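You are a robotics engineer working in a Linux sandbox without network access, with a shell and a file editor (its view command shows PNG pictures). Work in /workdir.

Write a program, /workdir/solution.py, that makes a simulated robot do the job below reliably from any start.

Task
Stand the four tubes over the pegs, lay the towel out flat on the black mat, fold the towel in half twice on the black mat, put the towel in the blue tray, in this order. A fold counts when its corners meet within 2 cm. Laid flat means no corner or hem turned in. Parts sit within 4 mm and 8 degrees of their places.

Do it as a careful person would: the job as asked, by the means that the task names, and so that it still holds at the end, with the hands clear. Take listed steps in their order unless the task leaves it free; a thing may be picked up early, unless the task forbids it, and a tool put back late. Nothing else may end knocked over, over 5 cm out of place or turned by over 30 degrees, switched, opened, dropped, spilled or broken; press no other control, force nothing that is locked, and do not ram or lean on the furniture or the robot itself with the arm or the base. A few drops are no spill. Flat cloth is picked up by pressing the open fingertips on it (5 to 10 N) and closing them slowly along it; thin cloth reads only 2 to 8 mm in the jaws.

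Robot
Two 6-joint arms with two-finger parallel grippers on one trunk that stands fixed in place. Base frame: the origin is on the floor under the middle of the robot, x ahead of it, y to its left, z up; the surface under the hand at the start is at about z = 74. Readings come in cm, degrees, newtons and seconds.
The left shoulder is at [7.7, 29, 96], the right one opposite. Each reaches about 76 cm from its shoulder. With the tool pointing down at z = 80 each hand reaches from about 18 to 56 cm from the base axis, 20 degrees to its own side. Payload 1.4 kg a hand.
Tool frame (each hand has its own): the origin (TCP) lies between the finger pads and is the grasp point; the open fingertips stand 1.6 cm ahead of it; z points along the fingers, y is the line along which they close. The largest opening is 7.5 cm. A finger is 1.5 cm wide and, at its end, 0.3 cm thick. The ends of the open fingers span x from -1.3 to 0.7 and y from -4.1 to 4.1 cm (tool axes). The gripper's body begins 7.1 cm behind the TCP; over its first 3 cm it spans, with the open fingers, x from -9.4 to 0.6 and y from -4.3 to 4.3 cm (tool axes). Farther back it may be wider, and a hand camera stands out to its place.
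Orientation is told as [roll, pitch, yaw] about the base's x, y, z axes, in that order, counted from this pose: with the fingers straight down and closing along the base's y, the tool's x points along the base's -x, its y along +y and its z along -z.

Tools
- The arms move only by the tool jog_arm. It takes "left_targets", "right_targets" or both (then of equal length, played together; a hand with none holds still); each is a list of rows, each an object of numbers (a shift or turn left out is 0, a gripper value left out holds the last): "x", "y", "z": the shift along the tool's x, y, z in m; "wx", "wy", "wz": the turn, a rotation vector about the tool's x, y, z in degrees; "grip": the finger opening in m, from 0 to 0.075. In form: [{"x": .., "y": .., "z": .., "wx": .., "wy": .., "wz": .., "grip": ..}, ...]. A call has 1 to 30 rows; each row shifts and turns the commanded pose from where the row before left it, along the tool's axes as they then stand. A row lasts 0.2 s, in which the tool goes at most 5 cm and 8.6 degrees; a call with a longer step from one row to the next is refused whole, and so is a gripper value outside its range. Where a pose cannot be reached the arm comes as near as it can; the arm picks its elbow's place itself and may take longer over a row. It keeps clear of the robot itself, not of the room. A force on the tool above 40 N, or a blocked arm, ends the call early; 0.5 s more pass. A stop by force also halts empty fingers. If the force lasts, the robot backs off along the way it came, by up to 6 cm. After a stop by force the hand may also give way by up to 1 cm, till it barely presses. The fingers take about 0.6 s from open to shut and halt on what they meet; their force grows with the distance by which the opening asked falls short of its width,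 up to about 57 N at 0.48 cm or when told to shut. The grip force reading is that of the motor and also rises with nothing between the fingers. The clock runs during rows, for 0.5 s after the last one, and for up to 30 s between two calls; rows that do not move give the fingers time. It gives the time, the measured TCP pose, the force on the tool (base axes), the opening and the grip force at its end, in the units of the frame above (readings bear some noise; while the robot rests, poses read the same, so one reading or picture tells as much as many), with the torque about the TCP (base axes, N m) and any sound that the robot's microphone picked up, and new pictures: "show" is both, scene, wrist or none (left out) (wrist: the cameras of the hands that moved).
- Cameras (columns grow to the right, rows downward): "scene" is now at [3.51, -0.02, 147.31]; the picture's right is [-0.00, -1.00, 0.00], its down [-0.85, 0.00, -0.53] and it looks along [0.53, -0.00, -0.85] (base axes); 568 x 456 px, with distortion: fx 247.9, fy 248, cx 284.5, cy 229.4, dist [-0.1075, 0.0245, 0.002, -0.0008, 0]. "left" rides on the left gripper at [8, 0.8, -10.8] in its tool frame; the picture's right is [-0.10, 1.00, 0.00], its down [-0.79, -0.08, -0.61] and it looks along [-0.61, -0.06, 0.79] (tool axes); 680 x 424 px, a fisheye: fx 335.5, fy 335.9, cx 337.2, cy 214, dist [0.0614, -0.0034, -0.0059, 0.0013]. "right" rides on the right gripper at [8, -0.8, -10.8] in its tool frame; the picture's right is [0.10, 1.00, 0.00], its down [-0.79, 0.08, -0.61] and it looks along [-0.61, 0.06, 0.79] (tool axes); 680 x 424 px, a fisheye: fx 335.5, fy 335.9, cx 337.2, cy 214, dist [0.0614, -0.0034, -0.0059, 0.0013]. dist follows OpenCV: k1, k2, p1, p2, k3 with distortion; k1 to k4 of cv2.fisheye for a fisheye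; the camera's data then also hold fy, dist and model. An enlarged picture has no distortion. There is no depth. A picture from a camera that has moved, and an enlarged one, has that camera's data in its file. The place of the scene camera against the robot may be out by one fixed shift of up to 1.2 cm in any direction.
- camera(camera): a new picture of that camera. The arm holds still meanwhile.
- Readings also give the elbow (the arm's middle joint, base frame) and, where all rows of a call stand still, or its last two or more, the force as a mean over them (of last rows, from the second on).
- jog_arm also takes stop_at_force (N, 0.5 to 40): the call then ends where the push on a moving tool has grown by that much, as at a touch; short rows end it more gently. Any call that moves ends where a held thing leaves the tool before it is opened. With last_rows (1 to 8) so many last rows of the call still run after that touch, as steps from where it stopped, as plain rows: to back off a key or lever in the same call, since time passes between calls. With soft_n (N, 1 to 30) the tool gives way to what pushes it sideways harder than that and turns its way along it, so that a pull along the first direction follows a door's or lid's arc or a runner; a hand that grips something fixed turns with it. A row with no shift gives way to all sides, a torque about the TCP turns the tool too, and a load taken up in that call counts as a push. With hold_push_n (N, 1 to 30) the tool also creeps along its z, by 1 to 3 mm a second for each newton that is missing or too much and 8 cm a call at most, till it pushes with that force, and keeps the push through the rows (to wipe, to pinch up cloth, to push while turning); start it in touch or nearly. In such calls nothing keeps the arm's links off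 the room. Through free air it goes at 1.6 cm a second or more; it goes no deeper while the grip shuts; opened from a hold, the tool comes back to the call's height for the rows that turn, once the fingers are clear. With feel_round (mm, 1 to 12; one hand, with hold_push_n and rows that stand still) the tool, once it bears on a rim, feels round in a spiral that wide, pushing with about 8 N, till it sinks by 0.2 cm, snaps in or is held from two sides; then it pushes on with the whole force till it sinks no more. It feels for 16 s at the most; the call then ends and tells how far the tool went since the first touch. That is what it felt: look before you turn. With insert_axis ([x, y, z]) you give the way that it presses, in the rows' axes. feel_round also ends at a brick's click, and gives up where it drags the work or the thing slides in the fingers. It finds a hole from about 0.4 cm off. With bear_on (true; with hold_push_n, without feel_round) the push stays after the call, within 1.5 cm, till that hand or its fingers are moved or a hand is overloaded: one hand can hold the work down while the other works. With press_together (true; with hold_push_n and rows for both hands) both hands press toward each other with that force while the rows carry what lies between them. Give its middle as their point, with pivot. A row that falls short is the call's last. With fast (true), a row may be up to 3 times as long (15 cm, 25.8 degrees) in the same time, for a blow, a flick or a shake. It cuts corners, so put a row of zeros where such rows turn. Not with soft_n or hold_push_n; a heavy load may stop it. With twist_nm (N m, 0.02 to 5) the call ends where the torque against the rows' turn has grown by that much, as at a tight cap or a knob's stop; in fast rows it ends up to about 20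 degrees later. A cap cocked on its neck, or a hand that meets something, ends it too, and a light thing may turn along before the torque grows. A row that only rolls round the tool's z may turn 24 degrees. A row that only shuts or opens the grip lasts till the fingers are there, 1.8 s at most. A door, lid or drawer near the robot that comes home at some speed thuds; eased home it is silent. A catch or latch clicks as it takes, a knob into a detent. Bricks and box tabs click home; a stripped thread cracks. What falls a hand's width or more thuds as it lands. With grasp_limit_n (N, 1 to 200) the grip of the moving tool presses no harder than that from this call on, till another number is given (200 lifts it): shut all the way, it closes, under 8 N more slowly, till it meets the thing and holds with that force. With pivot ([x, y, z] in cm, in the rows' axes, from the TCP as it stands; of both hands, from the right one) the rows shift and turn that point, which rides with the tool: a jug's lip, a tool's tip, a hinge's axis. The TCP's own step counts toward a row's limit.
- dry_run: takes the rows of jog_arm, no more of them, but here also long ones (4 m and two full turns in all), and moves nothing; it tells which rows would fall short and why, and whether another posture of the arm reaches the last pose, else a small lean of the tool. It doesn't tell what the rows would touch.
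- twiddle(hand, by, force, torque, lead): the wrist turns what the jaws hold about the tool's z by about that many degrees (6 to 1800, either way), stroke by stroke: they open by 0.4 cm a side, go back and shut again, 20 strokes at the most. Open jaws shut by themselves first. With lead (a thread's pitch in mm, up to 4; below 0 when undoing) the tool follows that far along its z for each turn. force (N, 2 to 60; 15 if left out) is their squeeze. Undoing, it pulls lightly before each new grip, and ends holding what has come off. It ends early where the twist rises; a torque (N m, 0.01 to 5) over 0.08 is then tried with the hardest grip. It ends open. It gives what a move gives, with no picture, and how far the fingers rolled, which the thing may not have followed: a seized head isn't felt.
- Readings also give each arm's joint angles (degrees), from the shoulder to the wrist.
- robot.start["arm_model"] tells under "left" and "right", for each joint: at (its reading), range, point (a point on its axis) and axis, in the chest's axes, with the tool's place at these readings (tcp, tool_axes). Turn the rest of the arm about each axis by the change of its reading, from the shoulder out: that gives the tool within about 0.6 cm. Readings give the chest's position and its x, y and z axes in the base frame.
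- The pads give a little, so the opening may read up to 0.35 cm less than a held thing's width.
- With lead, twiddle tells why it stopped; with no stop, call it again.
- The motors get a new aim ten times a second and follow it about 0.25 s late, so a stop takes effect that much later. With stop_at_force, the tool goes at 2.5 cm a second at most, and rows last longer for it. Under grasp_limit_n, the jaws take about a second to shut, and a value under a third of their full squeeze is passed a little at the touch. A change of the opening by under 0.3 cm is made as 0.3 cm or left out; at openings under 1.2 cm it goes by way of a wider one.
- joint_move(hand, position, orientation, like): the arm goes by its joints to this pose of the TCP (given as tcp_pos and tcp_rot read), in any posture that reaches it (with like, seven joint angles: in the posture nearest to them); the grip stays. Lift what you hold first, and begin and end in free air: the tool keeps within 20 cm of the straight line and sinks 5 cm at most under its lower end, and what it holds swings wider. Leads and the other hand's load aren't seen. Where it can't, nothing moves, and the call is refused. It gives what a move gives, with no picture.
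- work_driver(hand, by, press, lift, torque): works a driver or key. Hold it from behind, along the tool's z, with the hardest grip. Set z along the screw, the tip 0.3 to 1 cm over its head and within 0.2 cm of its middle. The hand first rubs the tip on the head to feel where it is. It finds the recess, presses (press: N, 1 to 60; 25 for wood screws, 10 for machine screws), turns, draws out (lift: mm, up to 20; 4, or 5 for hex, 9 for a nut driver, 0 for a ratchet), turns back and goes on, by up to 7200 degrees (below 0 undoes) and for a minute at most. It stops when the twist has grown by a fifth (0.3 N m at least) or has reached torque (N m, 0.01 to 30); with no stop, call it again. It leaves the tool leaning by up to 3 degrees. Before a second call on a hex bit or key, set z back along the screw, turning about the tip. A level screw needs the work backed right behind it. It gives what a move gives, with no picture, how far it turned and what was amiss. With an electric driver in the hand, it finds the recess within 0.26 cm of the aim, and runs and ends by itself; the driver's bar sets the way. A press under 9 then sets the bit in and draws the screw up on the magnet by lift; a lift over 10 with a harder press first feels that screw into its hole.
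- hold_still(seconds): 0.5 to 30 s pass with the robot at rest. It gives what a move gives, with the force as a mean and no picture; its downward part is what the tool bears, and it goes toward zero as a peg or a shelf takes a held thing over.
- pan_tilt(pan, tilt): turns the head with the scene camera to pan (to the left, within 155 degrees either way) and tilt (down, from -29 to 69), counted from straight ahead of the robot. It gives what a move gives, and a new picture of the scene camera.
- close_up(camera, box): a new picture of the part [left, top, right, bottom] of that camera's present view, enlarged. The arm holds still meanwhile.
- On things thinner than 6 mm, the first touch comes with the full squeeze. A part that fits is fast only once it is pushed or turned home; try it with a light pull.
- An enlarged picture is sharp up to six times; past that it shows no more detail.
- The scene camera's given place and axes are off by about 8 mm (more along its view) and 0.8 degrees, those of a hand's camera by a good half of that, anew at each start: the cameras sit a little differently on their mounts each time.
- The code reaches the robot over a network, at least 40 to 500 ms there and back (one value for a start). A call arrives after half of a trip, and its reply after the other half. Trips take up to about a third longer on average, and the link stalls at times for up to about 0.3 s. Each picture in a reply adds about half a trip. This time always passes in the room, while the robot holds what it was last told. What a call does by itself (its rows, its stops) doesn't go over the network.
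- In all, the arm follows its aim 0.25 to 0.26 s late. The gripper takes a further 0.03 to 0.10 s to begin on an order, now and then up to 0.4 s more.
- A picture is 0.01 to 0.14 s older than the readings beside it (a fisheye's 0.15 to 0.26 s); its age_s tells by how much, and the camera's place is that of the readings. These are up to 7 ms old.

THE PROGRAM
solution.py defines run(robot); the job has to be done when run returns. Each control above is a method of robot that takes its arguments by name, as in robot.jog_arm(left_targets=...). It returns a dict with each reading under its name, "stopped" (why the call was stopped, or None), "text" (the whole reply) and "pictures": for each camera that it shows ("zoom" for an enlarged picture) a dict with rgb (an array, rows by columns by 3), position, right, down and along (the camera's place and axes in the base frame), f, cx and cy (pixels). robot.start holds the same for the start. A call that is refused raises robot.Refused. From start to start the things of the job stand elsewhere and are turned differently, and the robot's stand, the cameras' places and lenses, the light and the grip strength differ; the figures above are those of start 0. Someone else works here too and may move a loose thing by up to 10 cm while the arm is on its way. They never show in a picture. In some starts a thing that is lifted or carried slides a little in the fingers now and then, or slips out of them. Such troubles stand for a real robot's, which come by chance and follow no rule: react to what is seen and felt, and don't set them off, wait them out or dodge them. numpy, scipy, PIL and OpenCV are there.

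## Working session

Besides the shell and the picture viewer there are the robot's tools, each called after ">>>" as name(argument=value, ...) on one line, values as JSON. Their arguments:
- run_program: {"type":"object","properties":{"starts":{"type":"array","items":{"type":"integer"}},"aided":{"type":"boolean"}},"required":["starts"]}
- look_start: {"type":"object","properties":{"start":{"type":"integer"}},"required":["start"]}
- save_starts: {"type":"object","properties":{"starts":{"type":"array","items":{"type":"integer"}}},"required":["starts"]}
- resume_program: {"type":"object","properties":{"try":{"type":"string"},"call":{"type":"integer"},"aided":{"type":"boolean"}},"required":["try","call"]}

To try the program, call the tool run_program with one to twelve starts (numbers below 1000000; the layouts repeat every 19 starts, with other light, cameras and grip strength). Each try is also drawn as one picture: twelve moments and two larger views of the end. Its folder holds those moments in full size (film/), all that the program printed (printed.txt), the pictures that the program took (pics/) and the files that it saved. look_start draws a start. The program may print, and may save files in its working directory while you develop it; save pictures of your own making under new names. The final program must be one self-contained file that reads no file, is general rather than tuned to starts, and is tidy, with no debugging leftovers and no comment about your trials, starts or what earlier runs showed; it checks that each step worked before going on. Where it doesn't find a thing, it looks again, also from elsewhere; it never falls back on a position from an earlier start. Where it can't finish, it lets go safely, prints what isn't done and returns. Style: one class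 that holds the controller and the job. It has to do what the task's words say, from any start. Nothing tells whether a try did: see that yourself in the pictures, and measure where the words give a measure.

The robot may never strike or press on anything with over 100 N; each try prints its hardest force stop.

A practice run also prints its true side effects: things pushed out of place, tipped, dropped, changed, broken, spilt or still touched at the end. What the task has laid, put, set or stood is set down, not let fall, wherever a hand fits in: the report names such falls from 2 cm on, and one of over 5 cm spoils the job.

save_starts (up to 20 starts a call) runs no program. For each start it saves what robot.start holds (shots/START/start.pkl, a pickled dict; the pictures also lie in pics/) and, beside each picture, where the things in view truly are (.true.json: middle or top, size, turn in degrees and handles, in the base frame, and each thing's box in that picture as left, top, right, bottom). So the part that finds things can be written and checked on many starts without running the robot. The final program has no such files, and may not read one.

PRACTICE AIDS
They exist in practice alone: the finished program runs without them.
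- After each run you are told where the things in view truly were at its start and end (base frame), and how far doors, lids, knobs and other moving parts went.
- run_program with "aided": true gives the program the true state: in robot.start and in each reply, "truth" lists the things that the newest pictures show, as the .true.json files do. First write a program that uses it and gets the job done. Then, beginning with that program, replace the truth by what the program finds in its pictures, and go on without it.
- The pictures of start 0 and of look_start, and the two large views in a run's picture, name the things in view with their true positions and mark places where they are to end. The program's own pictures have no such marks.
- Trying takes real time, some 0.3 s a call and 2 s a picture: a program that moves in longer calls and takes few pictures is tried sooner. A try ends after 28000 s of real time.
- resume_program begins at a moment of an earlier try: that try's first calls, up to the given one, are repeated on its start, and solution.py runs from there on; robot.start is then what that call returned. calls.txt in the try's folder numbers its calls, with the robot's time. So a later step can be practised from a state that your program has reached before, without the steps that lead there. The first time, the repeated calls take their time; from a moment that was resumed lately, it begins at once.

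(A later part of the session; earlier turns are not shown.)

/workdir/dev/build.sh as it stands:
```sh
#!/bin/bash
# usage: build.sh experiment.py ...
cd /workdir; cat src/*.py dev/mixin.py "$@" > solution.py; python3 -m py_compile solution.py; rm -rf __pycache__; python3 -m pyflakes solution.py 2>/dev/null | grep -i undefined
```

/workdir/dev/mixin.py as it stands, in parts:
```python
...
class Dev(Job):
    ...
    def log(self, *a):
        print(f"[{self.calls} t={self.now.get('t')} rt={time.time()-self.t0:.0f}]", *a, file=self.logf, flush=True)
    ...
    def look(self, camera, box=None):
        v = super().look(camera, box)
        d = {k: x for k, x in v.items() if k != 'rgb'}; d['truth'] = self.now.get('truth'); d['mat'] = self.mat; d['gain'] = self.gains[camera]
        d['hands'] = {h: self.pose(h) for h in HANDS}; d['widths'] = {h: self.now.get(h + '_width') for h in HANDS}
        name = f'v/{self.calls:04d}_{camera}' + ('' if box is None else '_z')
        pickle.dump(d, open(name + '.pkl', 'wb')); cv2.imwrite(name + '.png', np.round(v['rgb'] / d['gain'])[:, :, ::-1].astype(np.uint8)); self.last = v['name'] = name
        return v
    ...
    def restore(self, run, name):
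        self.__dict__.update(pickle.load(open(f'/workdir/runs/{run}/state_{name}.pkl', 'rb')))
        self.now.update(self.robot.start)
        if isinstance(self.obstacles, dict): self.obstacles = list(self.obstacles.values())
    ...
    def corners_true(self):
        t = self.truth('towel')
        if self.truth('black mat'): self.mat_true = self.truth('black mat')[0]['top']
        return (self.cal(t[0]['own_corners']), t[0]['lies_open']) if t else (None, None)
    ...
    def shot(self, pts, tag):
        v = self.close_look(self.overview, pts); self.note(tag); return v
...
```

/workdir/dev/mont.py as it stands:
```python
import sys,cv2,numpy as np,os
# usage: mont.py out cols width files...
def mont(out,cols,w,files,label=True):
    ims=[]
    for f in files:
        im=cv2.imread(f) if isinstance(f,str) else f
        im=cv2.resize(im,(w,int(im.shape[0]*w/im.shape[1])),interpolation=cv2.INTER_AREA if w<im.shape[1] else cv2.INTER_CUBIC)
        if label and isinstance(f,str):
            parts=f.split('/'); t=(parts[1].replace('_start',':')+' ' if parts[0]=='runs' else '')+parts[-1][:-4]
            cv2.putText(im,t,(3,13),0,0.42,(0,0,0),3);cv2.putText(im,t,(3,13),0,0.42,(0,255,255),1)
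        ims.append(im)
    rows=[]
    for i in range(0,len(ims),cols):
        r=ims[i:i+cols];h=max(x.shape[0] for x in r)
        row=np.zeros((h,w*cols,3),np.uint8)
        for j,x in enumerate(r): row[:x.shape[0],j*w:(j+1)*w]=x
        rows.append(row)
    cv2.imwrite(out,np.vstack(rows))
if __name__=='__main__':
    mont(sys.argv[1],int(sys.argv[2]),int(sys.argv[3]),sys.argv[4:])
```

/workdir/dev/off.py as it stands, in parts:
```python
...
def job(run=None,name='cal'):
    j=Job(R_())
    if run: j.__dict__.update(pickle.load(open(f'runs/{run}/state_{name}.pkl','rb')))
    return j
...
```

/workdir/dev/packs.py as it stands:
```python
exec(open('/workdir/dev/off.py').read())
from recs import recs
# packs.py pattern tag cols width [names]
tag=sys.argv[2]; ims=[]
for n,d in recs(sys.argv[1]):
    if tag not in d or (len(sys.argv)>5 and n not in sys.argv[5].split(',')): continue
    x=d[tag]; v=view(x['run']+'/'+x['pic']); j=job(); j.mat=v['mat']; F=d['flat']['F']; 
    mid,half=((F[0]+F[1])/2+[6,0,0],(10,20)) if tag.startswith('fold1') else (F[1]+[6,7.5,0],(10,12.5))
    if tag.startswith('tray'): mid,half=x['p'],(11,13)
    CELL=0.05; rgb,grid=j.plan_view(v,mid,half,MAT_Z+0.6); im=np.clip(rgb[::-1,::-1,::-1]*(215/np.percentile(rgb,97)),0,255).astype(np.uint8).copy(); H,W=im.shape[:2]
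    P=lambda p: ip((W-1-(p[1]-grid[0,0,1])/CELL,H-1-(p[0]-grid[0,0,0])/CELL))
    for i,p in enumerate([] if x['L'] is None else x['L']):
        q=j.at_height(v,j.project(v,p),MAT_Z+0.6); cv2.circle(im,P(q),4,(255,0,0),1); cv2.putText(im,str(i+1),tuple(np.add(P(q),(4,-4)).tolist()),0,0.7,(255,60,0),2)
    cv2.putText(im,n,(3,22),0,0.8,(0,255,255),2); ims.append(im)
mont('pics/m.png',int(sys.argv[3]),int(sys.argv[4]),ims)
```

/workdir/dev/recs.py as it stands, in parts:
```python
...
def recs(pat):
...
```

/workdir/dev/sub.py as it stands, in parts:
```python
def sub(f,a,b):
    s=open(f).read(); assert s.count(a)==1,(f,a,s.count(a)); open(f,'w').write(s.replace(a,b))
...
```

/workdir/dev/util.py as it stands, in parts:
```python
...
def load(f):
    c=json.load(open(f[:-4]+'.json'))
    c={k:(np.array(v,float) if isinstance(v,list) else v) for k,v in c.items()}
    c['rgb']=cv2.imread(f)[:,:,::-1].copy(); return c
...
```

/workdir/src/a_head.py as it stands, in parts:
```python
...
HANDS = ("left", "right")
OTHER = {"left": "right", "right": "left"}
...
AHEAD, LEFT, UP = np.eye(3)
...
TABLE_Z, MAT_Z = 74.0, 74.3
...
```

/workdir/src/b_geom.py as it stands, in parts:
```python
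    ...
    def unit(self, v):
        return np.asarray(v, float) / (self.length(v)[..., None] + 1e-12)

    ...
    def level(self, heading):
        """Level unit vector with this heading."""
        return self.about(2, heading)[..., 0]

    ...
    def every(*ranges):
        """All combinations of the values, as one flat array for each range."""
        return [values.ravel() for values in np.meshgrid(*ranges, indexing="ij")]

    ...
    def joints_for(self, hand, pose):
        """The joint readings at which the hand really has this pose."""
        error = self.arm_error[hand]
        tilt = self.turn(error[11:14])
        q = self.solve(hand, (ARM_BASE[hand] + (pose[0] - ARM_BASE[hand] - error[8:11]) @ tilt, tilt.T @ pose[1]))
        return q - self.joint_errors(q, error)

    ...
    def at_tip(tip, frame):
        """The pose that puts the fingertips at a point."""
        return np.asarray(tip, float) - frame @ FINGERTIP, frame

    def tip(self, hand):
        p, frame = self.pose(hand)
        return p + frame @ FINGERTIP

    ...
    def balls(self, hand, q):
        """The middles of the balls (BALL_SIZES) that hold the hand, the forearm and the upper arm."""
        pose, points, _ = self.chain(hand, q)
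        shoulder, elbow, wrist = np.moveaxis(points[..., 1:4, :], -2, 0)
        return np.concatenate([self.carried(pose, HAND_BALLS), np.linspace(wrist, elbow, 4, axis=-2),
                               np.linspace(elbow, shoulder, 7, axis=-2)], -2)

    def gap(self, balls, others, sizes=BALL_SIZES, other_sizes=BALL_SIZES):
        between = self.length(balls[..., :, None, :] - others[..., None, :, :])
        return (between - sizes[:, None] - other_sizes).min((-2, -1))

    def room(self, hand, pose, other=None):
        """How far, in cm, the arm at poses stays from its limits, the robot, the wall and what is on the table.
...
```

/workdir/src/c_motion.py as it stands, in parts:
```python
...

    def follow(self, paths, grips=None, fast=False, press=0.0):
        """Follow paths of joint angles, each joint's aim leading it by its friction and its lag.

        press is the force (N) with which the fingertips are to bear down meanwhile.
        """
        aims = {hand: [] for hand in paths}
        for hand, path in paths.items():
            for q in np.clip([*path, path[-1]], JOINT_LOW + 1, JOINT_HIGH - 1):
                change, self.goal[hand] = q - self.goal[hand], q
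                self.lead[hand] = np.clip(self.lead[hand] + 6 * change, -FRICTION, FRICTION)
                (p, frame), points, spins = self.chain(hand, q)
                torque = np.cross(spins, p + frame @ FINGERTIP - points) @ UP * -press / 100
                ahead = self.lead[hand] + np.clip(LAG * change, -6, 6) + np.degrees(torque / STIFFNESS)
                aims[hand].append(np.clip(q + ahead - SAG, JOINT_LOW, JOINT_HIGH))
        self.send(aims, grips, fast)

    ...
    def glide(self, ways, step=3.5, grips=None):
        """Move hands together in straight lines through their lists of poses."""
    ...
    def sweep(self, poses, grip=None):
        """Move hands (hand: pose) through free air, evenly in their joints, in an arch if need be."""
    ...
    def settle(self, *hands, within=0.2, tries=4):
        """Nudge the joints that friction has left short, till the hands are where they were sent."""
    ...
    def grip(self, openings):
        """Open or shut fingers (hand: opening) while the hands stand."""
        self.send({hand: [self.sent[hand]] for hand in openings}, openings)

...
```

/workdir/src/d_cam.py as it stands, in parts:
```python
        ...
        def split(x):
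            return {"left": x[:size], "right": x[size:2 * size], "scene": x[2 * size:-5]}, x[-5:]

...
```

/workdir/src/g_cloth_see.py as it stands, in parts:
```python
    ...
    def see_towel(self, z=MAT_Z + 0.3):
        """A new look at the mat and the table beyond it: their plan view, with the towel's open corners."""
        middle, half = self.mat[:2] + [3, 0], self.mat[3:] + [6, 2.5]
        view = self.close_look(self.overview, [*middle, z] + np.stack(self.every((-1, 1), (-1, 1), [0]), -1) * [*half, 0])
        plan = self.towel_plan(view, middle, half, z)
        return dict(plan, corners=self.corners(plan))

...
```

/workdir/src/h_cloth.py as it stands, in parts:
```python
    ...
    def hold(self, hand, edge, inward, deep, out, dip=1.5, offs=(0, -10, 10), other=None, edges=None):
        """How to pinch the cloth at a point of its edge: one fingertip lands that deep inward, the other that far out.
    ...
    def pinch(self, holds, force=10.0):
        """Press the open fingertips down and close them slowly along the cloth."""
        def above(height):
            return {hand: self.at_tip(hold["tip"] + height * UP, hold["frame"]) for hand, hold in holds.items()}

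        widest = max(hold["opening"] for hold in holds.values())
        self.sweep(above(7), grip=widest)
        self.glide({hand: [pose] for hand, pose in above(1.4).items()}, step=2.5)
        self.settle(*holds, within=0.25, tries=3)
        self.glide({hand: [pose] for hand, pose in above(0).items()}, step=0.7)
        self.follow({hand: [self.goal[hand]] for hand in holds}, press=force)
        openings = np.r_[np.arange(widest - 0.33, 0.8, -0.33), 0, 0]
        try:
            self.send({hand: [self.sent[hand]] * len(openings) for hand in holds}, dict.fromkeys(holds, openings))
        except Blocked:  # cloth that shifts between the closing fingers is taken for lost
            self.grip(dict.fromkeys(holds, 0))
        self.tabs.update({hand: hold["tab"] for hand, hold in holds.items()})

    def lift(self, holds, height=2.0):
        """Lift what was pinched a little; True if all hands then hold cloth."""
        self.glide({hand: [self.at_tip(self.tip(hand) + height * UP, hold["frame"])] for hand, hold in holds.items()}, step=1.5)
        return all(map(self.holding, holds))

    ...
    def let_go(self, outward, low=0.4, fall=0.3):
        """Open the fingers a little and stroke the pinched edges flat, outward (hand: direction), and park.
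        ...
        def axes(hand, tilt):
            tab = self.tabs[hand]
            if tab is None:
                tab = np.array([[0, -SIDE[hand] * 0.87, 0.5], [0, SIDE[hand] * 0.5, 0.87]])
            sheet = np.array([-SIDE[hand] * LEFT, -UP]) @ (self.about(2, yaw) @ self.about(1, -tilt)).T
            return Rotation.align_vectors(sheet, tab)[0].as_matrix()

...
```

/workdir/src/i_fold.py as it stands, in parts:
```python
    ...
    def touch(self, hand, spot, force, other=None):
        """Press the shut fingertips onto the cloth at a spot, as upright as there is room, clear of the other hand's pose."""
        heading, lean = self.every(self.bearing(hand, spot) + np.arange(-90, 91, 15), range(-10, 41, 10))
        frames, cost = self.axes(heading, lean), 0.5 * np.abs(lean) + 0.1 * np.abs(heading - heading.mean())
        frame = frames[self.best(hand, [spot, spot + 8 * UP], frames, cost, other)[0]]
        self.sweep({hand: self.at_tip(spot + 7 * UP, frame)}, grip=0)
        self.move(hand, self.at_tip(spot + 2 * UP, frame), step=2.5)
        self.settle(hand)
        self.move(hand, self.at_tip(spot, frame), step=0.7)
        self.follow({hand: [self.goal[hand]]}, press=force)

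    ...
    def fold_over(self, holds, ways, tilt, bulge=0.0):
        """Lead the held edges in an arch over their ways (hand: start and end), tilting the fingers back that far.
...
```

```bash
cd /workdir; python3 dev/packs.py '109*' fold2 6 320; python3 dev/recs.py '109*' 2
```

```text
fold2: extra | L1 moved | L2-L1, L3-L1, L4-L1 | pair | meas
57.0  0.3 mv (-0.1,-0.3) | (-0.2,-0.6, 0.7) ( 1.2,-1.4, 0.0) ( 0.3, 0.0, 0.9) | 1.9 | meas ( 1.4, 0.0) 220
57.1  0.8 mv (-0.1,-0.1) | (-1.1, 0.8, 0.7) (-2.2, 1.3, 2.3) (-0.5, 1.6, 0.9) | 3.4 | meas ( 1.7, 1.6) 225
58.0  0.8 mv ( 0.0,-0.1) | (-1.9, 0.2, 0.0) ( 0.4,-2.1, 0.0) (-0.6,-1.1, 0.6) | 3.3 | meas (-0.3,-1.0) 232
59.0  0.8 mv (-0.1,-0.1) | ( 0.3,-0.4, 0.7) ( 3.9, 0.8, 1.3) ( 1.0, 1.6, 0.6) | 4.2 | meas ( 2.1, 0.8) 228
60.0  0.3 mv (-0.7, 0.7) | (-3.1,-0.4, 0.0) ( 2.1,-2.8, 1.9) (-0.6,-1.2, 1.2) | 6.0 | meas (-3.7, 2.2) 219
61.0  0.3 mv (-0.3,-0.6) | ( 0.2, 0.3, 0.0) ( 3.7,-1.6, 0.1) ( 1.1,-0.5, 0.6) | 4.0 | meas ( 0.8, 4.8) 225
62.0  0.8 mv (-6.9,25.2) | (-0.9,-1.0,-0.1) (-3.5,21.2,20.9) (-3.0,21.0,20.2) | 30.7 | meas (-7.7,26.7) 140
62.1  0.8 mv ( 0.0,-0.1) | ( 1.6, 0.6, 0.6) (-1.1,-2.1, 0.0) ( 1.0, 3.0, 1.8) | 5.8 | meas (-0.3, 0.5) 245
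63.1  0.3 mv (-0.2,-0.1) | (-1.4,-0.2, 0.9) ( 0.1,-0.3, 1.0) ( 0.4, 1.5, 2.3) | 2.8 | meas ( 1.4,-0.5) 212
63.2  0.3 mv (-0.2,-0.1) | (-0.6, 0.0, 1.0) ( 1.6,-0.2, 1.9) (-0.6, 1.1, 0.8) | 2.8 | meas ( 2.3, 4.4) 206
64.0  0.3 mv (-0.2,-0.1) | ( 1.8, 2.2, 0.4) (-0.5,-3.5, 0.2) ( 0.6,-0.3, 2.6) | 6.1 | meas (-0.5,-1.7) 231
65.0  0.3 mv ( 0.0, 0.0) | (-0.3, 2.0, 1.0) ( 0.8,-2.2, 0.4) (-0.3,16.7,-0.3) | 18.9 | meas ( 0.6,-2.5) 239
66.0  0.8 mv (-0.1,-0.1) | ( 1.3, 1.5, 0.4) ( 1.4,27.4,-0.6) ( 0.6,23.2,-0.6) | 27.4 | meas (-0.3, 1.5) 337
67.0  0.8 mv ( 0.0, 0.0) | ( 0.2, 1.0, 0.2) (-0.1, 0.7, 1.5) ( 1.8, 1.8, 1.6) | 3.0 | meas ( 0.4, 0.3) 207
67.1  0.3 mv (-0.1, 0.0) | ( 0.6, 0.8, 0.4) (-0.6,-1.5, 0.2) (-0.1, 1.0, 1.6) | 2.9 | meas ( 0.6, 5.7) 234
68.0  0.3 mv ( 0.1, 0.0) | (-0.7, 1.3, 0.3) ( 0.6,-3.4, 0.0) ( 2.9, 0.2, 1.3) | 4.9 | meas (-0.1,-3.4) 255
68.1  0.3 mv (-0.1, 0.0) | ( 0.1, 0.8, 0.6) ( 0.5,-1.1, 0.1) (-0.9,17.9, 0.0) | 19.1 | meas ( 3.8,-0.2) 249
```

View /workdir/pics/m.png

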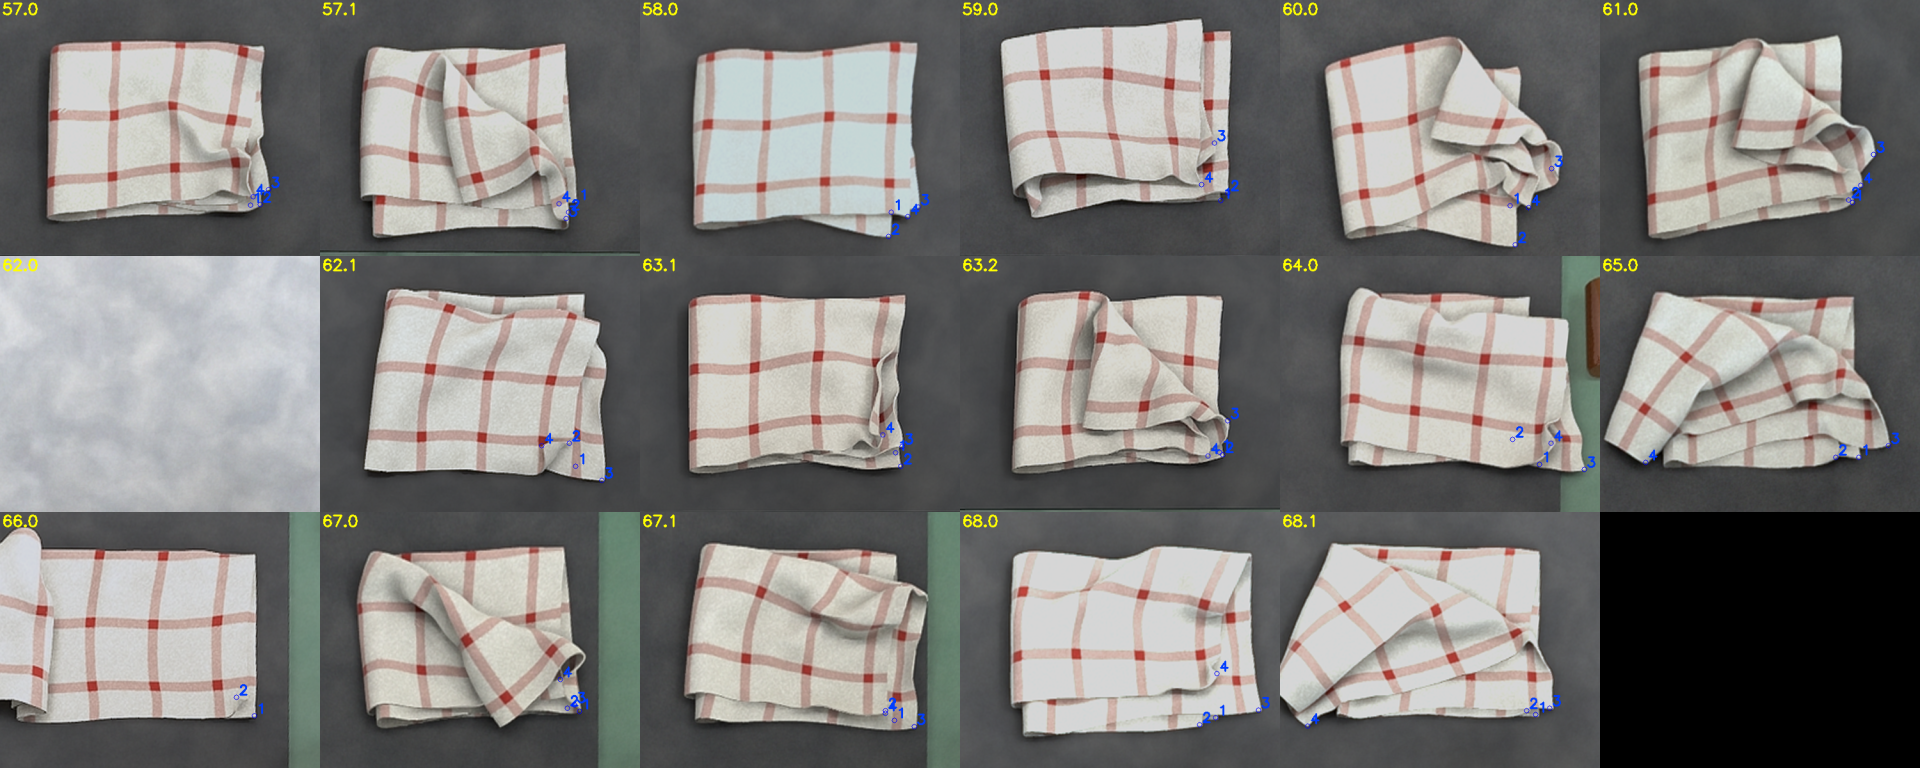

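```bash
cd /workdir; cat > dev/t40.py <<'E'
exec(open('/workdir/dev/off.py').read())
j=job(); j.wall=45
def pairs(pn,pf,near,inward=-90,offs=(0,),leans=range(-50,61,10),tilts=(0,)):
    far=OTHER[near]; off,flip,lean,tilt=j.every(offs,(90,-90),leans,tilts); hd=inward+off
    F=Rotation.from_rotvec(tilt[:,None]*np.cross(UP,j.level(hd)),degrees=True).as_matrix()@j.axes(hd+flip,lean)
    out={}
    for h,p in ((near,pn),(far,pf)):
        P=j.at_tip(p,F); out[h]=(j.room(h,P),j.balls(h,j.joints_for(h,P)))
    g=j.gap(out[near][1][:,None],out[far][1][None]); R=np.minimum(np.minimum(out[near][0][:,None],out[far][0][None]),g)
    return R,np.c_[off,flip,lean,tilt]
for near in HANDS:
  for x0 in (30,33,36,40):
    row=[]
    for y in (18,12,6,0,-6,-12,-18):
        R,T=pairs(np.array([x0+1.3,y,74.3]),np.array([x0+11.5,y,74.3]),near,offs=(-30,-15,0,15,30))
        a,b=np.unravel_index(R.argmax(),R.shape); row.append(f'{R.max():4.1f} {T[a,:3]}{T[b,:3]}'.replace('  ',' '))
    print(near,x0,*row,sep='|')
E
python3 dev/t40.py
```

```text
left|30|-1.4 [-30 90 50][30 90 30]|-1.4 [-30 90 50][30 90 20]|-0.5 [-15 90 50][-30 90 -10]|-0.5 [-30 90 50][-30 90 -20]|-0.5 [-30 90 50][-30 90 -30]|-0.5 [-30 90 50][-30 90 -30]|-0.5 [-30 90 50][-30 90 -30]
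left|33|-1.4 [-30 90 50][30 90 30]|-1.4 [-30 90 50][30 90 20]|-0.4 [ 15 -90 -30][30 90 10]|-0.4 [ 15 -90 -30][30 90 10]| 0.3 [15 90 40][-30 90 -20]| 0.1 [ 0 90 40][-30 90 -20]| 0.1 [ 0 90 40][-30 90 -20]
left|36|-1.9 [-30 90 50][30 90 30]|-1.4 [-30 90 50][30 90 30]|-0.0 [ 30 -90 -40][-15 90 20]| 0.5 [ 30 -90 -40][-30 90 10]| 0.5 [ 30 -90 -40][-30 90 10]|-0.4 [ 15 -90 -30][30 90 10]| 0.1 [-15 90 40][-30 90 -20]
left|40|-2.6 [-15 90 50][30 90 40]|-1.4 [-30 90 50][30 90 30]|-0.4 [ 15 -90 -40][30 90 20]| 0.9 [ 15 -90 -40][-30 90 20]| 0.9 [ 15 -90 -40][-30 90 20]| 0.9 [ 15 -90 -40][-30 90 20]|-0.3 [ 0 -90 -40][-30 90  0]
right|30|-0.5 [-15 90 50][ 15 90 -10]|-0.5 [-30 90 50][ 15 90 -10]|-0.5 [-30 90 50][ 15 90 -10]|-0.5 [-30 90 50][ 30 90 -20]|-0.5 [-30 90 50][ 30 90 -10]|-1.4 [30 90 50][-30 90 20]|-1.4 [30 90 50][-30 90 30]
right|33| 0.1 [ 0 90 40][ 30 90 -20]| 0.1 [ 0 90 40][ 30 90 -20]| 0.3 [-15 90 40][ 30 90 -20]|-0.4 [-15 -90 -30][-30 90 10]|-0.4 [-15 -90 -30][-30 90 10]|-1.4 [30 90 50][-30 90 20]|-1.4 [30 90 50][-30 90 30]
right|36| 0.1 [15 90 40][ 30 90 -20]|-0.4 [-15 -90 -30][-30 90 10]| 0.5 [-30 -90 -40][30 90 10]| 0.5 [-30 -90 -40][30 90 10]|-0.0 [-30 -90 -40][15 90 20]|-1.4 [30 90 50][-30 90 30]|-1.9 [-30 -90 -50][-30 90 30]
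right|40|-0.3 [ 0 -90 -40][-30 90  0]| 0.9 [-15 -90 -40][30 90 20]| 0.9 [-30 -90 -40][30 90 20]| 0.9 [-15 -90 -40][30 90 20]|-0.4 [-15 -90 -40][-30 90 20]|-1.4 [30 90 50][-30 90 30]|-2.6 [15 90 50][-30 90 40]
```

```bash
cd /workdir; cat > dev/t41.py <<'E'
exec(open('/workdir/dev/t40.py').read().split('for near in')[0])
def show(R,T,want=1.5):
    cost=40*np.maximum(want-R,0)+(np.abs(T[:,0])*.6+np.abs(T[:,2])*.3-.3*T[:,3])[:,None]+(np.abs(T[:,0])*.6+np.abs(T[:,2])*.3-.3*T[:,3])[None]
    a,b=np.unravel_index(cost.argmin(),R.shape); return ' '.join(f'{R[a,b]:4.1f} {T[a]}{T[b]}'.split())
print('B fold 1: along y, hands 22.5 apart in x')
for near in HANDS:
  for x0 in (28,31,34):
    print(near,x0,*[show(*pairs(np.array([x0+1.5,y,74.3]),np.array([x0+24,y,74.3]),near,offs=(-30,-15,0,15,30))) for y in (18,12,0,-12,-18)],sep='|')
print('B fold 2: along x, hands 13.75 apart in y')
for y0 in (-18,-12,-8,-2):
    print(y0,*[show(*pairs(np.array([x,y0+15.2,74.3]),np.array([x,y0+1.5,74.3]),'left',inward=180,offs=(-15,0,15),tilts=t)) for x,t in ((57,(0,)),(53,(0,)),(33,(0,10,20,30)),(30,(0,10,20,30)))],sep='|')
print('10 apart in y')
for y0 in (-10,-5,0):
    print(y0,*[show(*pairs(np.array([x,y0+10,74.3]),np.array([x,y0,74.3]),'left',inward=180,offs=(-15,0,15),tilts=t)) for x,t in ((60,(0,)),(57,(0,)),(33,(0,10,20,30)),(28,(0,10,20,30)))],sep='|')
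E
python3 dev/t41.py
```

```text
B fold 1: along y, hands 22.5 apart in x
left|28|-0.9 [ 0 90 10 0][30 90 40 0]|1.6 [ 30 -90 10 0][30 90 40 0]|0.8 [ 15 -90 10 0][30 90 20 0]|0.4 [ 30 -90 0 0][15 90 20 0]|0.2 [ 15 -90 0 0][15 90 30 0]
left|31|-0.5 [ 0 90 20 0][30 90 50 0]|2.0 [ 30 -90 0 0][30 90 40 0]|2.0 [ 15 -90 0 0][30 90 30 0]|1.3 [ 15 -90 -10 0][15 90 30 0]|1.1 [ 0 -90 -10 0][-15 90 30 0]
left|34|-1.3 [ 0 90 10 0][30 90 50 0]|-0.5 [ 0 90 30 0][15 90 50 0]|1.6 [-15 90 40 0][ 0 90 30 0]|1.6 [-15 90 40 0][ 0 90 20 0]|1.7 [ 0 -90 -20 0][ 0 90 30 0]
right|28|0.2 [-15 -90 0 0][-15 90 30 0]|0.4 [-30 -90 0 0][-15 90 20 0]|0.8 [-15 -90 10 0][-30 90 20 0]|1.6 [-30 -90 10 0][-30 90 40 0]|-0.9 [ 0 90 10 0][-30 90 40 0]
right|31|1.1 [ 0 -90 -10 0][-15 90 30 0]|1.3 [-15 -90 -10 0][-15 90 30 0]|2.0 [-15 -90 0 0][-30 90 30 0]|2.0 [-30 -90 0 0][-30 90 40 0]|-0.5 [ 0 90 20 0][-30 90 50 0]
right|34|1.7 [ 0 -90 -20 0][ 0 90 30 0]|1.6 [15 90 40 0][ 0 90 20 0]|1.6 [-15 90 40 0][ 0 90 30 0]|-0.5 [ 0 90 30 0][-15 90 50 0]|-1.3 [ 0 90 10 0][-30 90 50 0]
B fold 2: along x, hands 13.75 apart in y
-18|2.0 [15 90 40 0][ 0 90 -20 0]|2.9 [ 0 90 30 0][ 0 90 -30 0]|1.5 [ 0 90 20 30][ 0 90 -30 20]|1.5 [ 0 90 20 10][ 0 90 -30 20]
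-12|2.7 [ 0 -90 -30 0][ 0 90 -20 0]|1.7 [ 0 90 20 0][ 0 90 -30 0]|1.5 [ 0 90 20 30][ 0 90 -30 20]|1.5 [ 0 90 20 10][ 0 90 -30 20]
-8|2.7 [ 0 -90 -30 0][ 0 90 -20 0]|1.7 [ 0 90 20 0][ 0 90 -30 0]|1.7 [ 0 -90 -30 0][ 0 -90 10 30]|2.1 [-15 -90 -20 30][ 0 -90 20 10]
-2|1.7 [ 0 90 20 0][ 0 90 -30 0]|1.7 [ 0 90 20 0][ 0 90 -30 0]|1.5 [ 0 -90 -30 20][ 0 -90 20 30]|1.5 [ 0 -90 -30 20][ 0 -90 20 10]
10 apart in y
-10|1.2 [15 90 40 0][-15 -90 40 0]|1.5 [ 0 -90 -30 0][ 0 90 -30 0]|1.9 [ 0 90 30 30][ 0 90 -30 0]|1.5 [ 0 90 40 0][ 0 90 -30 10]
-5|1.3 [15 90 40 0][-15 -90 40 0]|1.5 [ 0 -90 -30 0][ 0 90 -30 0]|1.5 [-15 -90 -30 20][ 0 -90 30 30]|1.9 [-15 -90 -20 20][ 0 -90 40 0]
0|1.2 [15 90 40 0][-15 -90 40 0]|1.5 [ 0 -90 -30 0][ 0 90 -30 0]|1.9 [ 0 -90 -30 0][ 0 -90 30 30]|1.5 [ 0 -90 -30 10][ 0 -90 40 0]
```

```bash
cd /workdir; python3 - <<'E'
exec(open('/workdir/dev/off.py').read())
from recs import recs
for n,d in recs('109_start5[78]'):
    for tag in ('flat','fold1','fold2'):
        if tag in d:
            v=pickle.load(open(d[tag]['run']+'/'+d[tag]['pic']+'.pkl','rb')); print(n,tag,[t for t in v['truth'] if t['name']=='towel'])
E
python3 dev/recs.py '109*' 1; python3 dev/packs.py '109*' fold1 4 480
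```

```text
57.0 flat [{'name': 'towel', 'centre': [46.0, 0.1, 74.5], 'corners': [[34.9, -16.1, 75.0], [59.4, -17.4, 74.7], [58.7, 15.9, 74.4], [34.6, 16.8, 74.5]], 'top_z': 75.7, 'own_corners': [[59.4, -17.4, 74.7], [58.7, 15.9, 74.4], [34.4, 16.5, 75.6], [34.8, -15.1, 75.7]], 'lies_open': 1.0}]
57.0 fold1 [{'name': 'towel', 'centre': [39.6, 0.1, 74.6], 'corners': [[34.5, -16.6, 76.0], [45.7, -16.6, 76.0], [45.9, 17.2, 74.4], [33.5, 16.6, 75.3]], 'top_z': 76.0, 'own_corners': [[34.5, -16.6, 76.0], [34.4, 15.6, 76.0], [33.5, 16.6, 75.3], [33.9, -15.8, 75.3]], 'lies_open': 0.51}]
57.0 fold2 [{'name': 'towel', 'centre': [39.6, -8.8, 74.9], 'corners': [[33.6, -16.7, 75.7], [45.5, -16.6, 75.8], [45.7, -0.7, 75.6], [32.7, -0.3, 75.2]], 'top_z': 77.0, 'own_corners': [[33.6, -16.7, 75.7], [35.0, -17.5, 75.0], [34.1, -16.1, 75.9], [33.8, -16.1, 75.0]], 'lies_open': 0.26}]
57.1 flat [{'name': 'towel', 'centre': [46.2, 1.1, 74.5], 'corners': [[34.6, -16.5, 75.5], [58.8, -14.8, 74.4], [57.7, 18.6, 74.4], [33.4, 16.8, 74.5]], 'top_z': 75.6, 'own_corners': [[34.6, -16.5, 75.5], [34.2, 16.5, 75.5], [57.7, 18.6, 74.4], [58.8, -14.8, 74.4]], 'lies_open': 1.0}]
57.1 fold1 [{'name': 'towel', 'centre': [38.6, 0.6, 74.7], 'corners': [[34.0, -16.6, 75.0], [45.8, -15.8, 75.2], [44.1, 18.0, 74.7], [31.6, 16.6, 76.5]], 'top_z': 76.5, 'own_corners': [[34.0, -16.6, 75.0], [32.8, 16.4, 75.3], [31.6, 16.6, 76.5], [34.2, -15.4, 76.4]], 'lies_open': 0.53}]
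57.1 fold2 [{'name': 'towel', 'centre': [38.1, -7.8, 75.0], 'corners': [[31.4, -15.7, 75.4], [45.6, -15.5, 75.5], [45.3, -0.5, 74.5], [30.9, -0.8, 75.7]], 'top_z': 77.8, 'own_corners': [[33.9, -16.7, 74.4], [33.4, -15.1, 75.3], [31.7, -15.4, 76.7], [32.8, -15.9, 75.1]], 'lies_open': 0.28}]
58.0 flat [{'name': 'towel', 'centre': [43.4, -4.5, 74.5], 'corners': [[31.7, -20.9, 74.4], [56.2, -21.7, 75.5], [56.2, 11.5, 74.4], [31.6, 12.2, 75.7]], 'top_z': 75.7, 'own_corners': [[56.2, -21.7, 75.5], [56.2, 11.5, 74.4], [31.6, 12.2, 75.7], [31.7, -20.9, 74.4]], 'lies_open': 0.99}]
58.0 fold1 [{'name': 'towel', 'centre': [37.2, -4.4, 74.7], 'corners': [[31.8, -21.6, 74.4], [43.7, -21.0, 75.8], [43.2, 12.7, 74.4], [31.3, 12.2, 75.5]], 'top_z': 75.9, 'own_corners': [[31.8, -21.6, 74.4], [31.7, 11.6, 75.8], [31.3, 12.2, 75.5], [31.6, -20.9, 74.4]], 'lies_open': 0.51}]
58.0 fold2 [{'name': 'towel', 'centre': [37.0, -13.8, 74.9], 'corners': [[29.7, -20.8, 74.4], [43.2, -22.0, 77.2], [43.2, -5.8, 75.2], [30.1, -5.5, 75.6]], 'top_z': 77.2, 'own_corners': [[29.7, -20.8, 74.4], [32.0, -23.1, 74.4], [31.0, -22.1, 75.0], [31.6, -21.0, 74.4]], 'lies_open': 0.27}]
fold1: short | base moved L,R | true err L, R | measured L,R (vs base est)
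57.0  2.9 near (32.9,17.2) mv (-0.9, 0.1,-0.3) (-0.9,-0.7,-0.4) | err ( 0.9,-1.0, 0.7) ( 0.6,-0.8, 0.7) | meas (-0.2,-0.8) (-0.2,-0.4) 437
57.1  2.3 near (31.8,17.2) mv (-1.4,-0.1,-0.2) (-0.6,-0.1,-0.5) | err (-1.2, 0.2, 1.2) ( 0.2, 1.2, 1.4) | meas (-1.0,-0.1) (-0.6, 0.2) 449
58.0  2.3 near (30.4,12.3) mv (-0.3, 0.0,-0.2) (-0.1, 0.0, 0.0) | err ( 0.4,-0.6, 0.3) ( 0.2,-0.7, 0.0) | meas ( 0.2,-0.5) (-0.2,-0.2) 440
59.0  2.9 near (32.8,16.8) mv (-0.6, 0.0,-0.4) ( 0.7,-0.2, 0.0) | err ( 1.2,-1.3, 0.5) ( 0.5,-0.2, 1.2) | meas ( 0.2,-0.5) ( 0.8,-0.9) 436
60.0  2.3 near (30.3,16.1) mv (-0.7, 0.0,-0.5) ( 0.1, 0.1,-0.6) | err ( 0.8,-1.1,-0.2) (-2.4,-1.4, 1.4) | meas ( 0.1,-0.2) (-1.5, 0.0) 441
61.0  2.9 near (31.8,16.3) mv (-0.6, 0.2,-0.2) ( 0.4, 0.0,-0.1) | err ( 1.8,-0.5, 0.7) ( 0.8,-0.6,-0.5) | meas ( 0.6,-0.2) ( 1.3, 0.4) 455
62.0  2.3 near (28.2,16.5) mv ( 0.9, 0.2, 0.1) ( 0.3, 0.1,-0.5) | err (-1.5,-1.2, 0.2) (-0.5,-0.8, 0.1) | meas (-0.2,-0.1) (-0.2, 0.1) 444
62.1  2.9 near (27.9,16.6) mv ( 0.5, 0.8, 0.0) (-0.1, 0.0,-0.2) | err (-0.9,-0.2, 1.9) ( 2.4, 0.4, 0.8) | meas (-0.9,-0.5) ( 1.6,-0.4) 446
63.1  2.3 near (33.1,16.9) mv ( 0.3, 0.2,-0.8) ( 0.4,-0.7,-0.7) | err (-0.7,-0.5,-0.1) (-0.4,-0.3, 1.3) | meas ( 0.0,-0.4) (-0.4,-0.5) 433
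63.2  2.9 near (33.0,16.6) mv (-1.3,-0.2,-0.8) ( 0.8,-0.9,-1.0) | err ( 1.3,-1.2, 0.6) ( 0.0,-0.2, 1.2) | meas ( 0.2,-0.7) ( 0.3,-0.5) 435
64.0  2.3 near (31.3,17.5) mv ( 0.0, 0.1, 0.0) ( 0.0, 0.0,-0.1) | err (-0.2, 0.6, 1.1) ( 2.1, 1.6, 0.8) | meas (-0.4, 0.6) ( 1.0, 0.3) 434
65.0  2.9 near (28.4,16.4) mv ( 0.6, 0.7,-0.2) (-0.2, 0.0,-0.7) | err (-1.3, 0.4, 0.3) ( 0.4, 1.2, 1.0) | meas (-0.3, 0.7) ( 0.3, 0.5) 447
66.0  2.3 near (32.0,18.4) mv ( 0.1, 0.0, 0.0) (-0.5, 0.1,-0.4) | err (-0.1, 0.2, 0.6) ( 1.4, 1.2, 0.4) | meas (-0.1, 0.1) ( 0.6, 0.4) 443
67.0  2.9 near (31.5,18.1) mv ( 0.1,-0.4, 0.0) ( 0.4,-0.4, 0.0) | err (-0.6, 0.5, 1.1) ( 0.5, 1.8, 1.3) | meas ( 0.8, 0.1) ( 0.9, 0.2) 425
67.1  2.3 near (32.9,18.8) mv ( 0.2, 0.1, 0.0) ( 0.1, 0.0, 0.0) | err (-0.6,-0.1, 1.0) ( 1.3, 1.1, 1.3) | meas (-0.8, 0.2) ( 0.6, 0.3) 446
68.0  2.3 near (29.4,17.2) mv ( 1.2, 0.4,-0.1) ( 0.0, 0.2, 0.0) | err (-1.6, 0.2, 0.1) ( 0.1, 1.1, 0.5) | meas (-0.3, 0.5) ( 0.0, 0.9) 456
68.1  2.9 near (29.1,16.4) mv ( 0.7, 0.2, 0.1) (-0.4, 0.1,-0.7) | err (-0.8,-0.9, 0.6) ( 0.5, 1.1, 1.0) | meas (-0.2,-0.5) ( 0.4, 0.3) 440
```

View /workdir/pics/m.png

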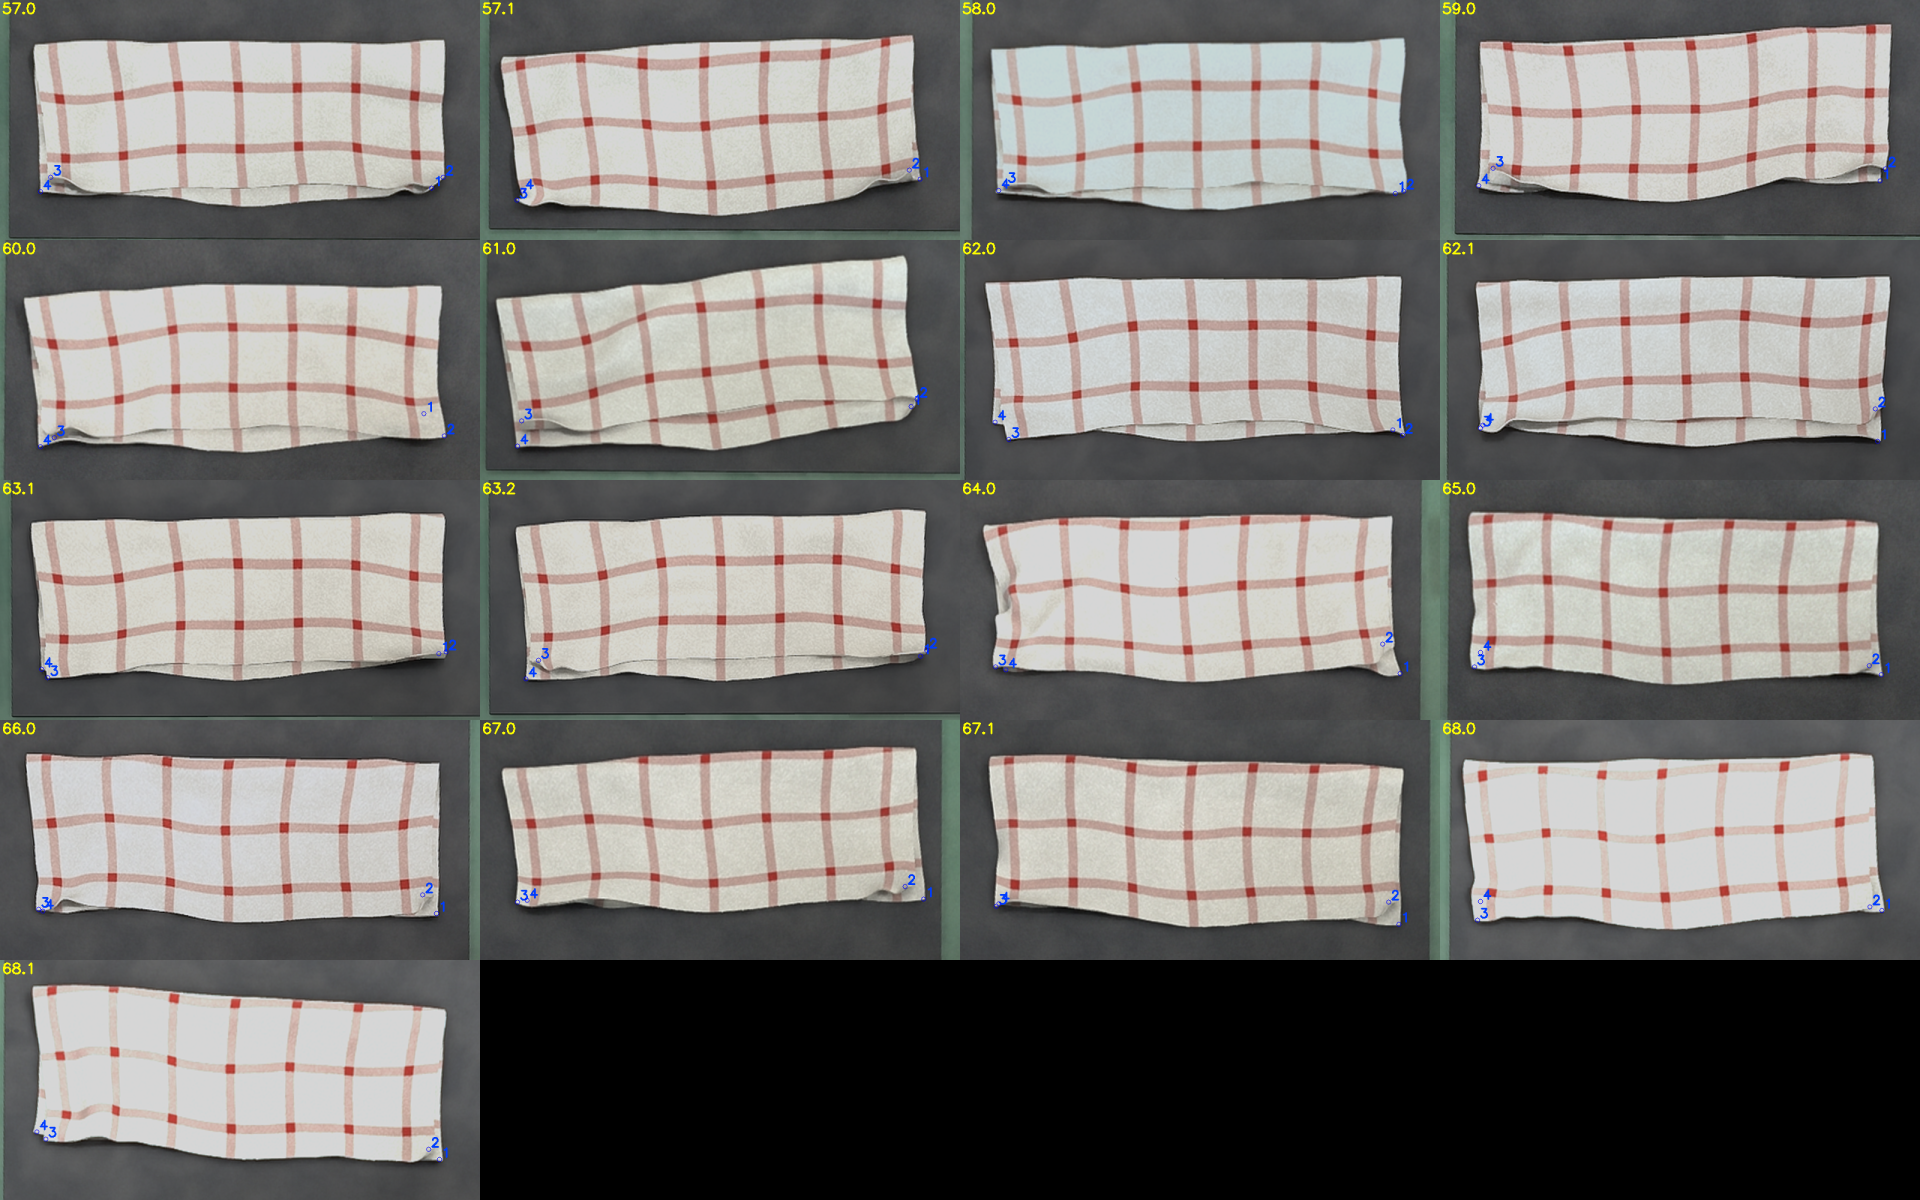

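```bash
cd /workdir; cat dev/sub.py dev/fshow.sh; python3 - <<'E'
import sys; sys.path.insert(0,'dev')
from sub import sub
sub('src/c_motion.py','''    def follow(self, paths, grips=None, fast=False, press=0.0):
        """Follow paths of joint angles, each joint's aim leading it by its friction and its lag.

        press is the force (N) with which the fingertips are to bear down meanwhile.
        """''','''    def follow(self, paths, grips=None, fast=False, forces=None):
        """Follow paths of joint angles, each joint's aim leading it by its friction and its lag.

        forces (hand: vector, in N) are what the fingertips are to exert meanwhile.
        """''')
sub('src/c_motion.py',"@ UP * -press / 100","@ (forces[hand] if forces else 0 * UP) / 100")
sub('src/h_cloth.py',"self.follow({hand: [self.goal[hand]] for hand in holds}, press=force)","self.follow({hand: [self.goal[hand]] for hand in holds}, forces=dict.fromkeys(holds, -force * UP))")
sub('src/i_fold.py',"self.follow({hand: [self.goal[hand]]}, press=force)","self.follow({hand: [self.goal[hand]]}, forces={hand: -force * UP})")
E
grep -n "press=" src/*.py
cat > dev/lib3.py <<'E'
import json,re
BOX=[230,70,450,220]
WAYS=np.array([-AHEAD,AHEAD,LEFT,-LEFT])
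def flat_of(run):
    L=open(f'/workdir/runs/{run}/log.txt').read().split('FLAT'); C=np.array(json.loads(L[1].split('\n')[0]))
    T=np.array(json.loads(re.findall(r'shot \S+ \w+ (\[\[.*\]\]) ',L[0])[-1])); return C,np.linalg.norm(C[:,None]-T,axis=2).argmin(1)
def layers(j):
    C=j.corners_true()[0]
    return None if C is None else C[j.order][[1,3,2,0]]
def tr(j,tag,rel=0,pic=False):
    if pic: j.shot(np.array([[26,-22,74],[26,22,74],[50,-22,90],[50,22,90.]])+[0,j.mat[1],0],'raw'+tag)
    else: j.look('scene')
    L=layers(j); j.log('TR',tag,None if L is None else (L-rel).round(1).tolist(),[j.now[h+'_width'] for h in HANDS]); return L
def gather(j,holds,force=8,push0=0.3,gain=2.0,step=0.5,rise=0.0):
    above=lambda z:{h:j.at_tip(H['tip']+z*UP,H['frame']) for h,H in holds.items()}; w0=max(H['opening'] for H in holds.values())
    j.sweep(above(7),grip=w0); j.glide({h:[p] for h,p in above(1.4).items()},step=2.5); j.settle(*holds,within=0.25,tries=3)
    j.glide({h:[p] for h,p in above(0).items()},step=0.7); j.follow({h:[j.goal[h]] for h in holds},forces=dict.fromkeys(holds,-force*UP))
    off={h:(j.tip(h)-H['tip'])@H['inward'] for h,H in holds.items()}; push=dict.fromkeys(holds,push0*force); T=[]
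    j.log('DOWN',[j.tip(h)-H['tip'] for h,H in holds.items()])
    for w in np.r_[np.arange(w0-step,0.9,-step),0]:
        go=(w0-max(w,0.6))/2
        P={h:j.at_tip(H['tip']+(go+off[h])*H['inward'],H['frame']) for h,H in holds.items()}
        try: j.follow({h:[j.joints_for(h,P[h])] for h in holds},dict.fromkeys(holds,w),forces={h:push[h]*H['inward']-force*UP for h,H in holds.items()})
        except Blocked: j.log('SHUT alarm'); j.grip(dict.fromkeys(holds,0)); break
        for h,H in holds.items():
            lag=(w0-j.now[h+'_width'])/2+off[h]-(j.tip(h)-H['tip'])@H['inward']; T.append((round(j.now[h+'_width'],1),round(float(push[h]),1),round(float(lag),2),round(float(j.tip(h)[2]-MAT_Z),2))); push[h]+=gain*lag
    j.log('SHUT',T,[j.now[h+'_gripper_force'] for h in holds])
    j.follow({h:[j.joints_for(h,j.at_tip(j.tip(h),H['frame']))] for h,H in holds.items()})
    j.tabs.update({h:H['tab'] for h,H in holds.items()})
def flip(j,left,right,a=3,deep=2.8,out=0.8,dip=5,force=8,push0=0.3,gain=2,extra=0.3,bulge=3,tilt=20,low=1.1,pics=1):
    h='left'; along=j.unit(right-left); H=j.hold(h,left+a*np.cross(UP,along),along,deep,out,dip,offs=[0]); holds={h:H}
    gather(j,holds,force,push0,gain); start=np.r_[j.tip(h)[:2],MAT_Z]; j.log('TIP',start-left); tr(j,'shut',np.array([right,right,left,left]))
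    if pics: j.look(h,BOX)
    j.lift(holds,2); tr(j,'lift',j.tip(h))
    if pics: j.look(h,BOX)
    end=right+(start-left)-(2*(start-left)@along+extra)*along
    j.fold_over(holds,{h:(start,end)},tilt,bulge); tr(j,'end',right)
    if pics: j.look(h,BOX)
    j.let_go({h:along},low,0.8); tr(j,'wiped',right); j.see_towel(tag='fold2')
E
cat > dev/e46.py <<'E'
def main(j):
    run='065_start45'; j.restore(run,'fold1'); C,j.order=flat_of(run); A=tr(j,'start'); B=A.copy(); B[:,2]=MAT_Z
    flip(j,B[3],B[0],**[dict(a=4),dict(a=6.3,bulge=0),dict(a=4,deep=3.5,dip=4)][j.run_no-110])
E
bash dev/build.sh dev/lib3.py dev/e46.py
```

```text
def sub(f,a,b):
    s=open(f).read(); assert s.count(a)==1,(f,a,s.count(a)); open(f,'w').write(s.replace(a,b))
def method(f,name,new):
    s=open(f).read(); a=s.index(f'    def {name}(')
    if s[:a].endswith('    @staticmethod\n'): a-=len('    @staticmethod\n')
    import re
    m=re.search(r'\n\n    (def |@|# ---)',s[a+20:]); b=len(s) if not m else a+20+m.start()+2
    open(f,'w').write(s[:a]+new.strip('\n')+('\n\n' if new.strip() else '')+s[b:])
#!/bin/bash
# fshow.sh cols width run... : all zoom pictures of runs
cd /workdir; c=$1; w=$2; shift; shift; F=""
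for r in "$@"; do F="$F $(ls runs/${r}_*/v/*_z.png)"; echo "== $r"; grep "SCOOP\|TR\|TIP\|WIDTHS\|CRASH\|Error\|ODD\|DOWN\|SHUT\|DRAG\|MOVED\|SAVED" runs/${r}_*/log.txt | cut -d']' -f2- | cut -c1-170 | sed 's/, /,/g'; done
python3 dev/mont.py pics/m.png $c $w $F
```

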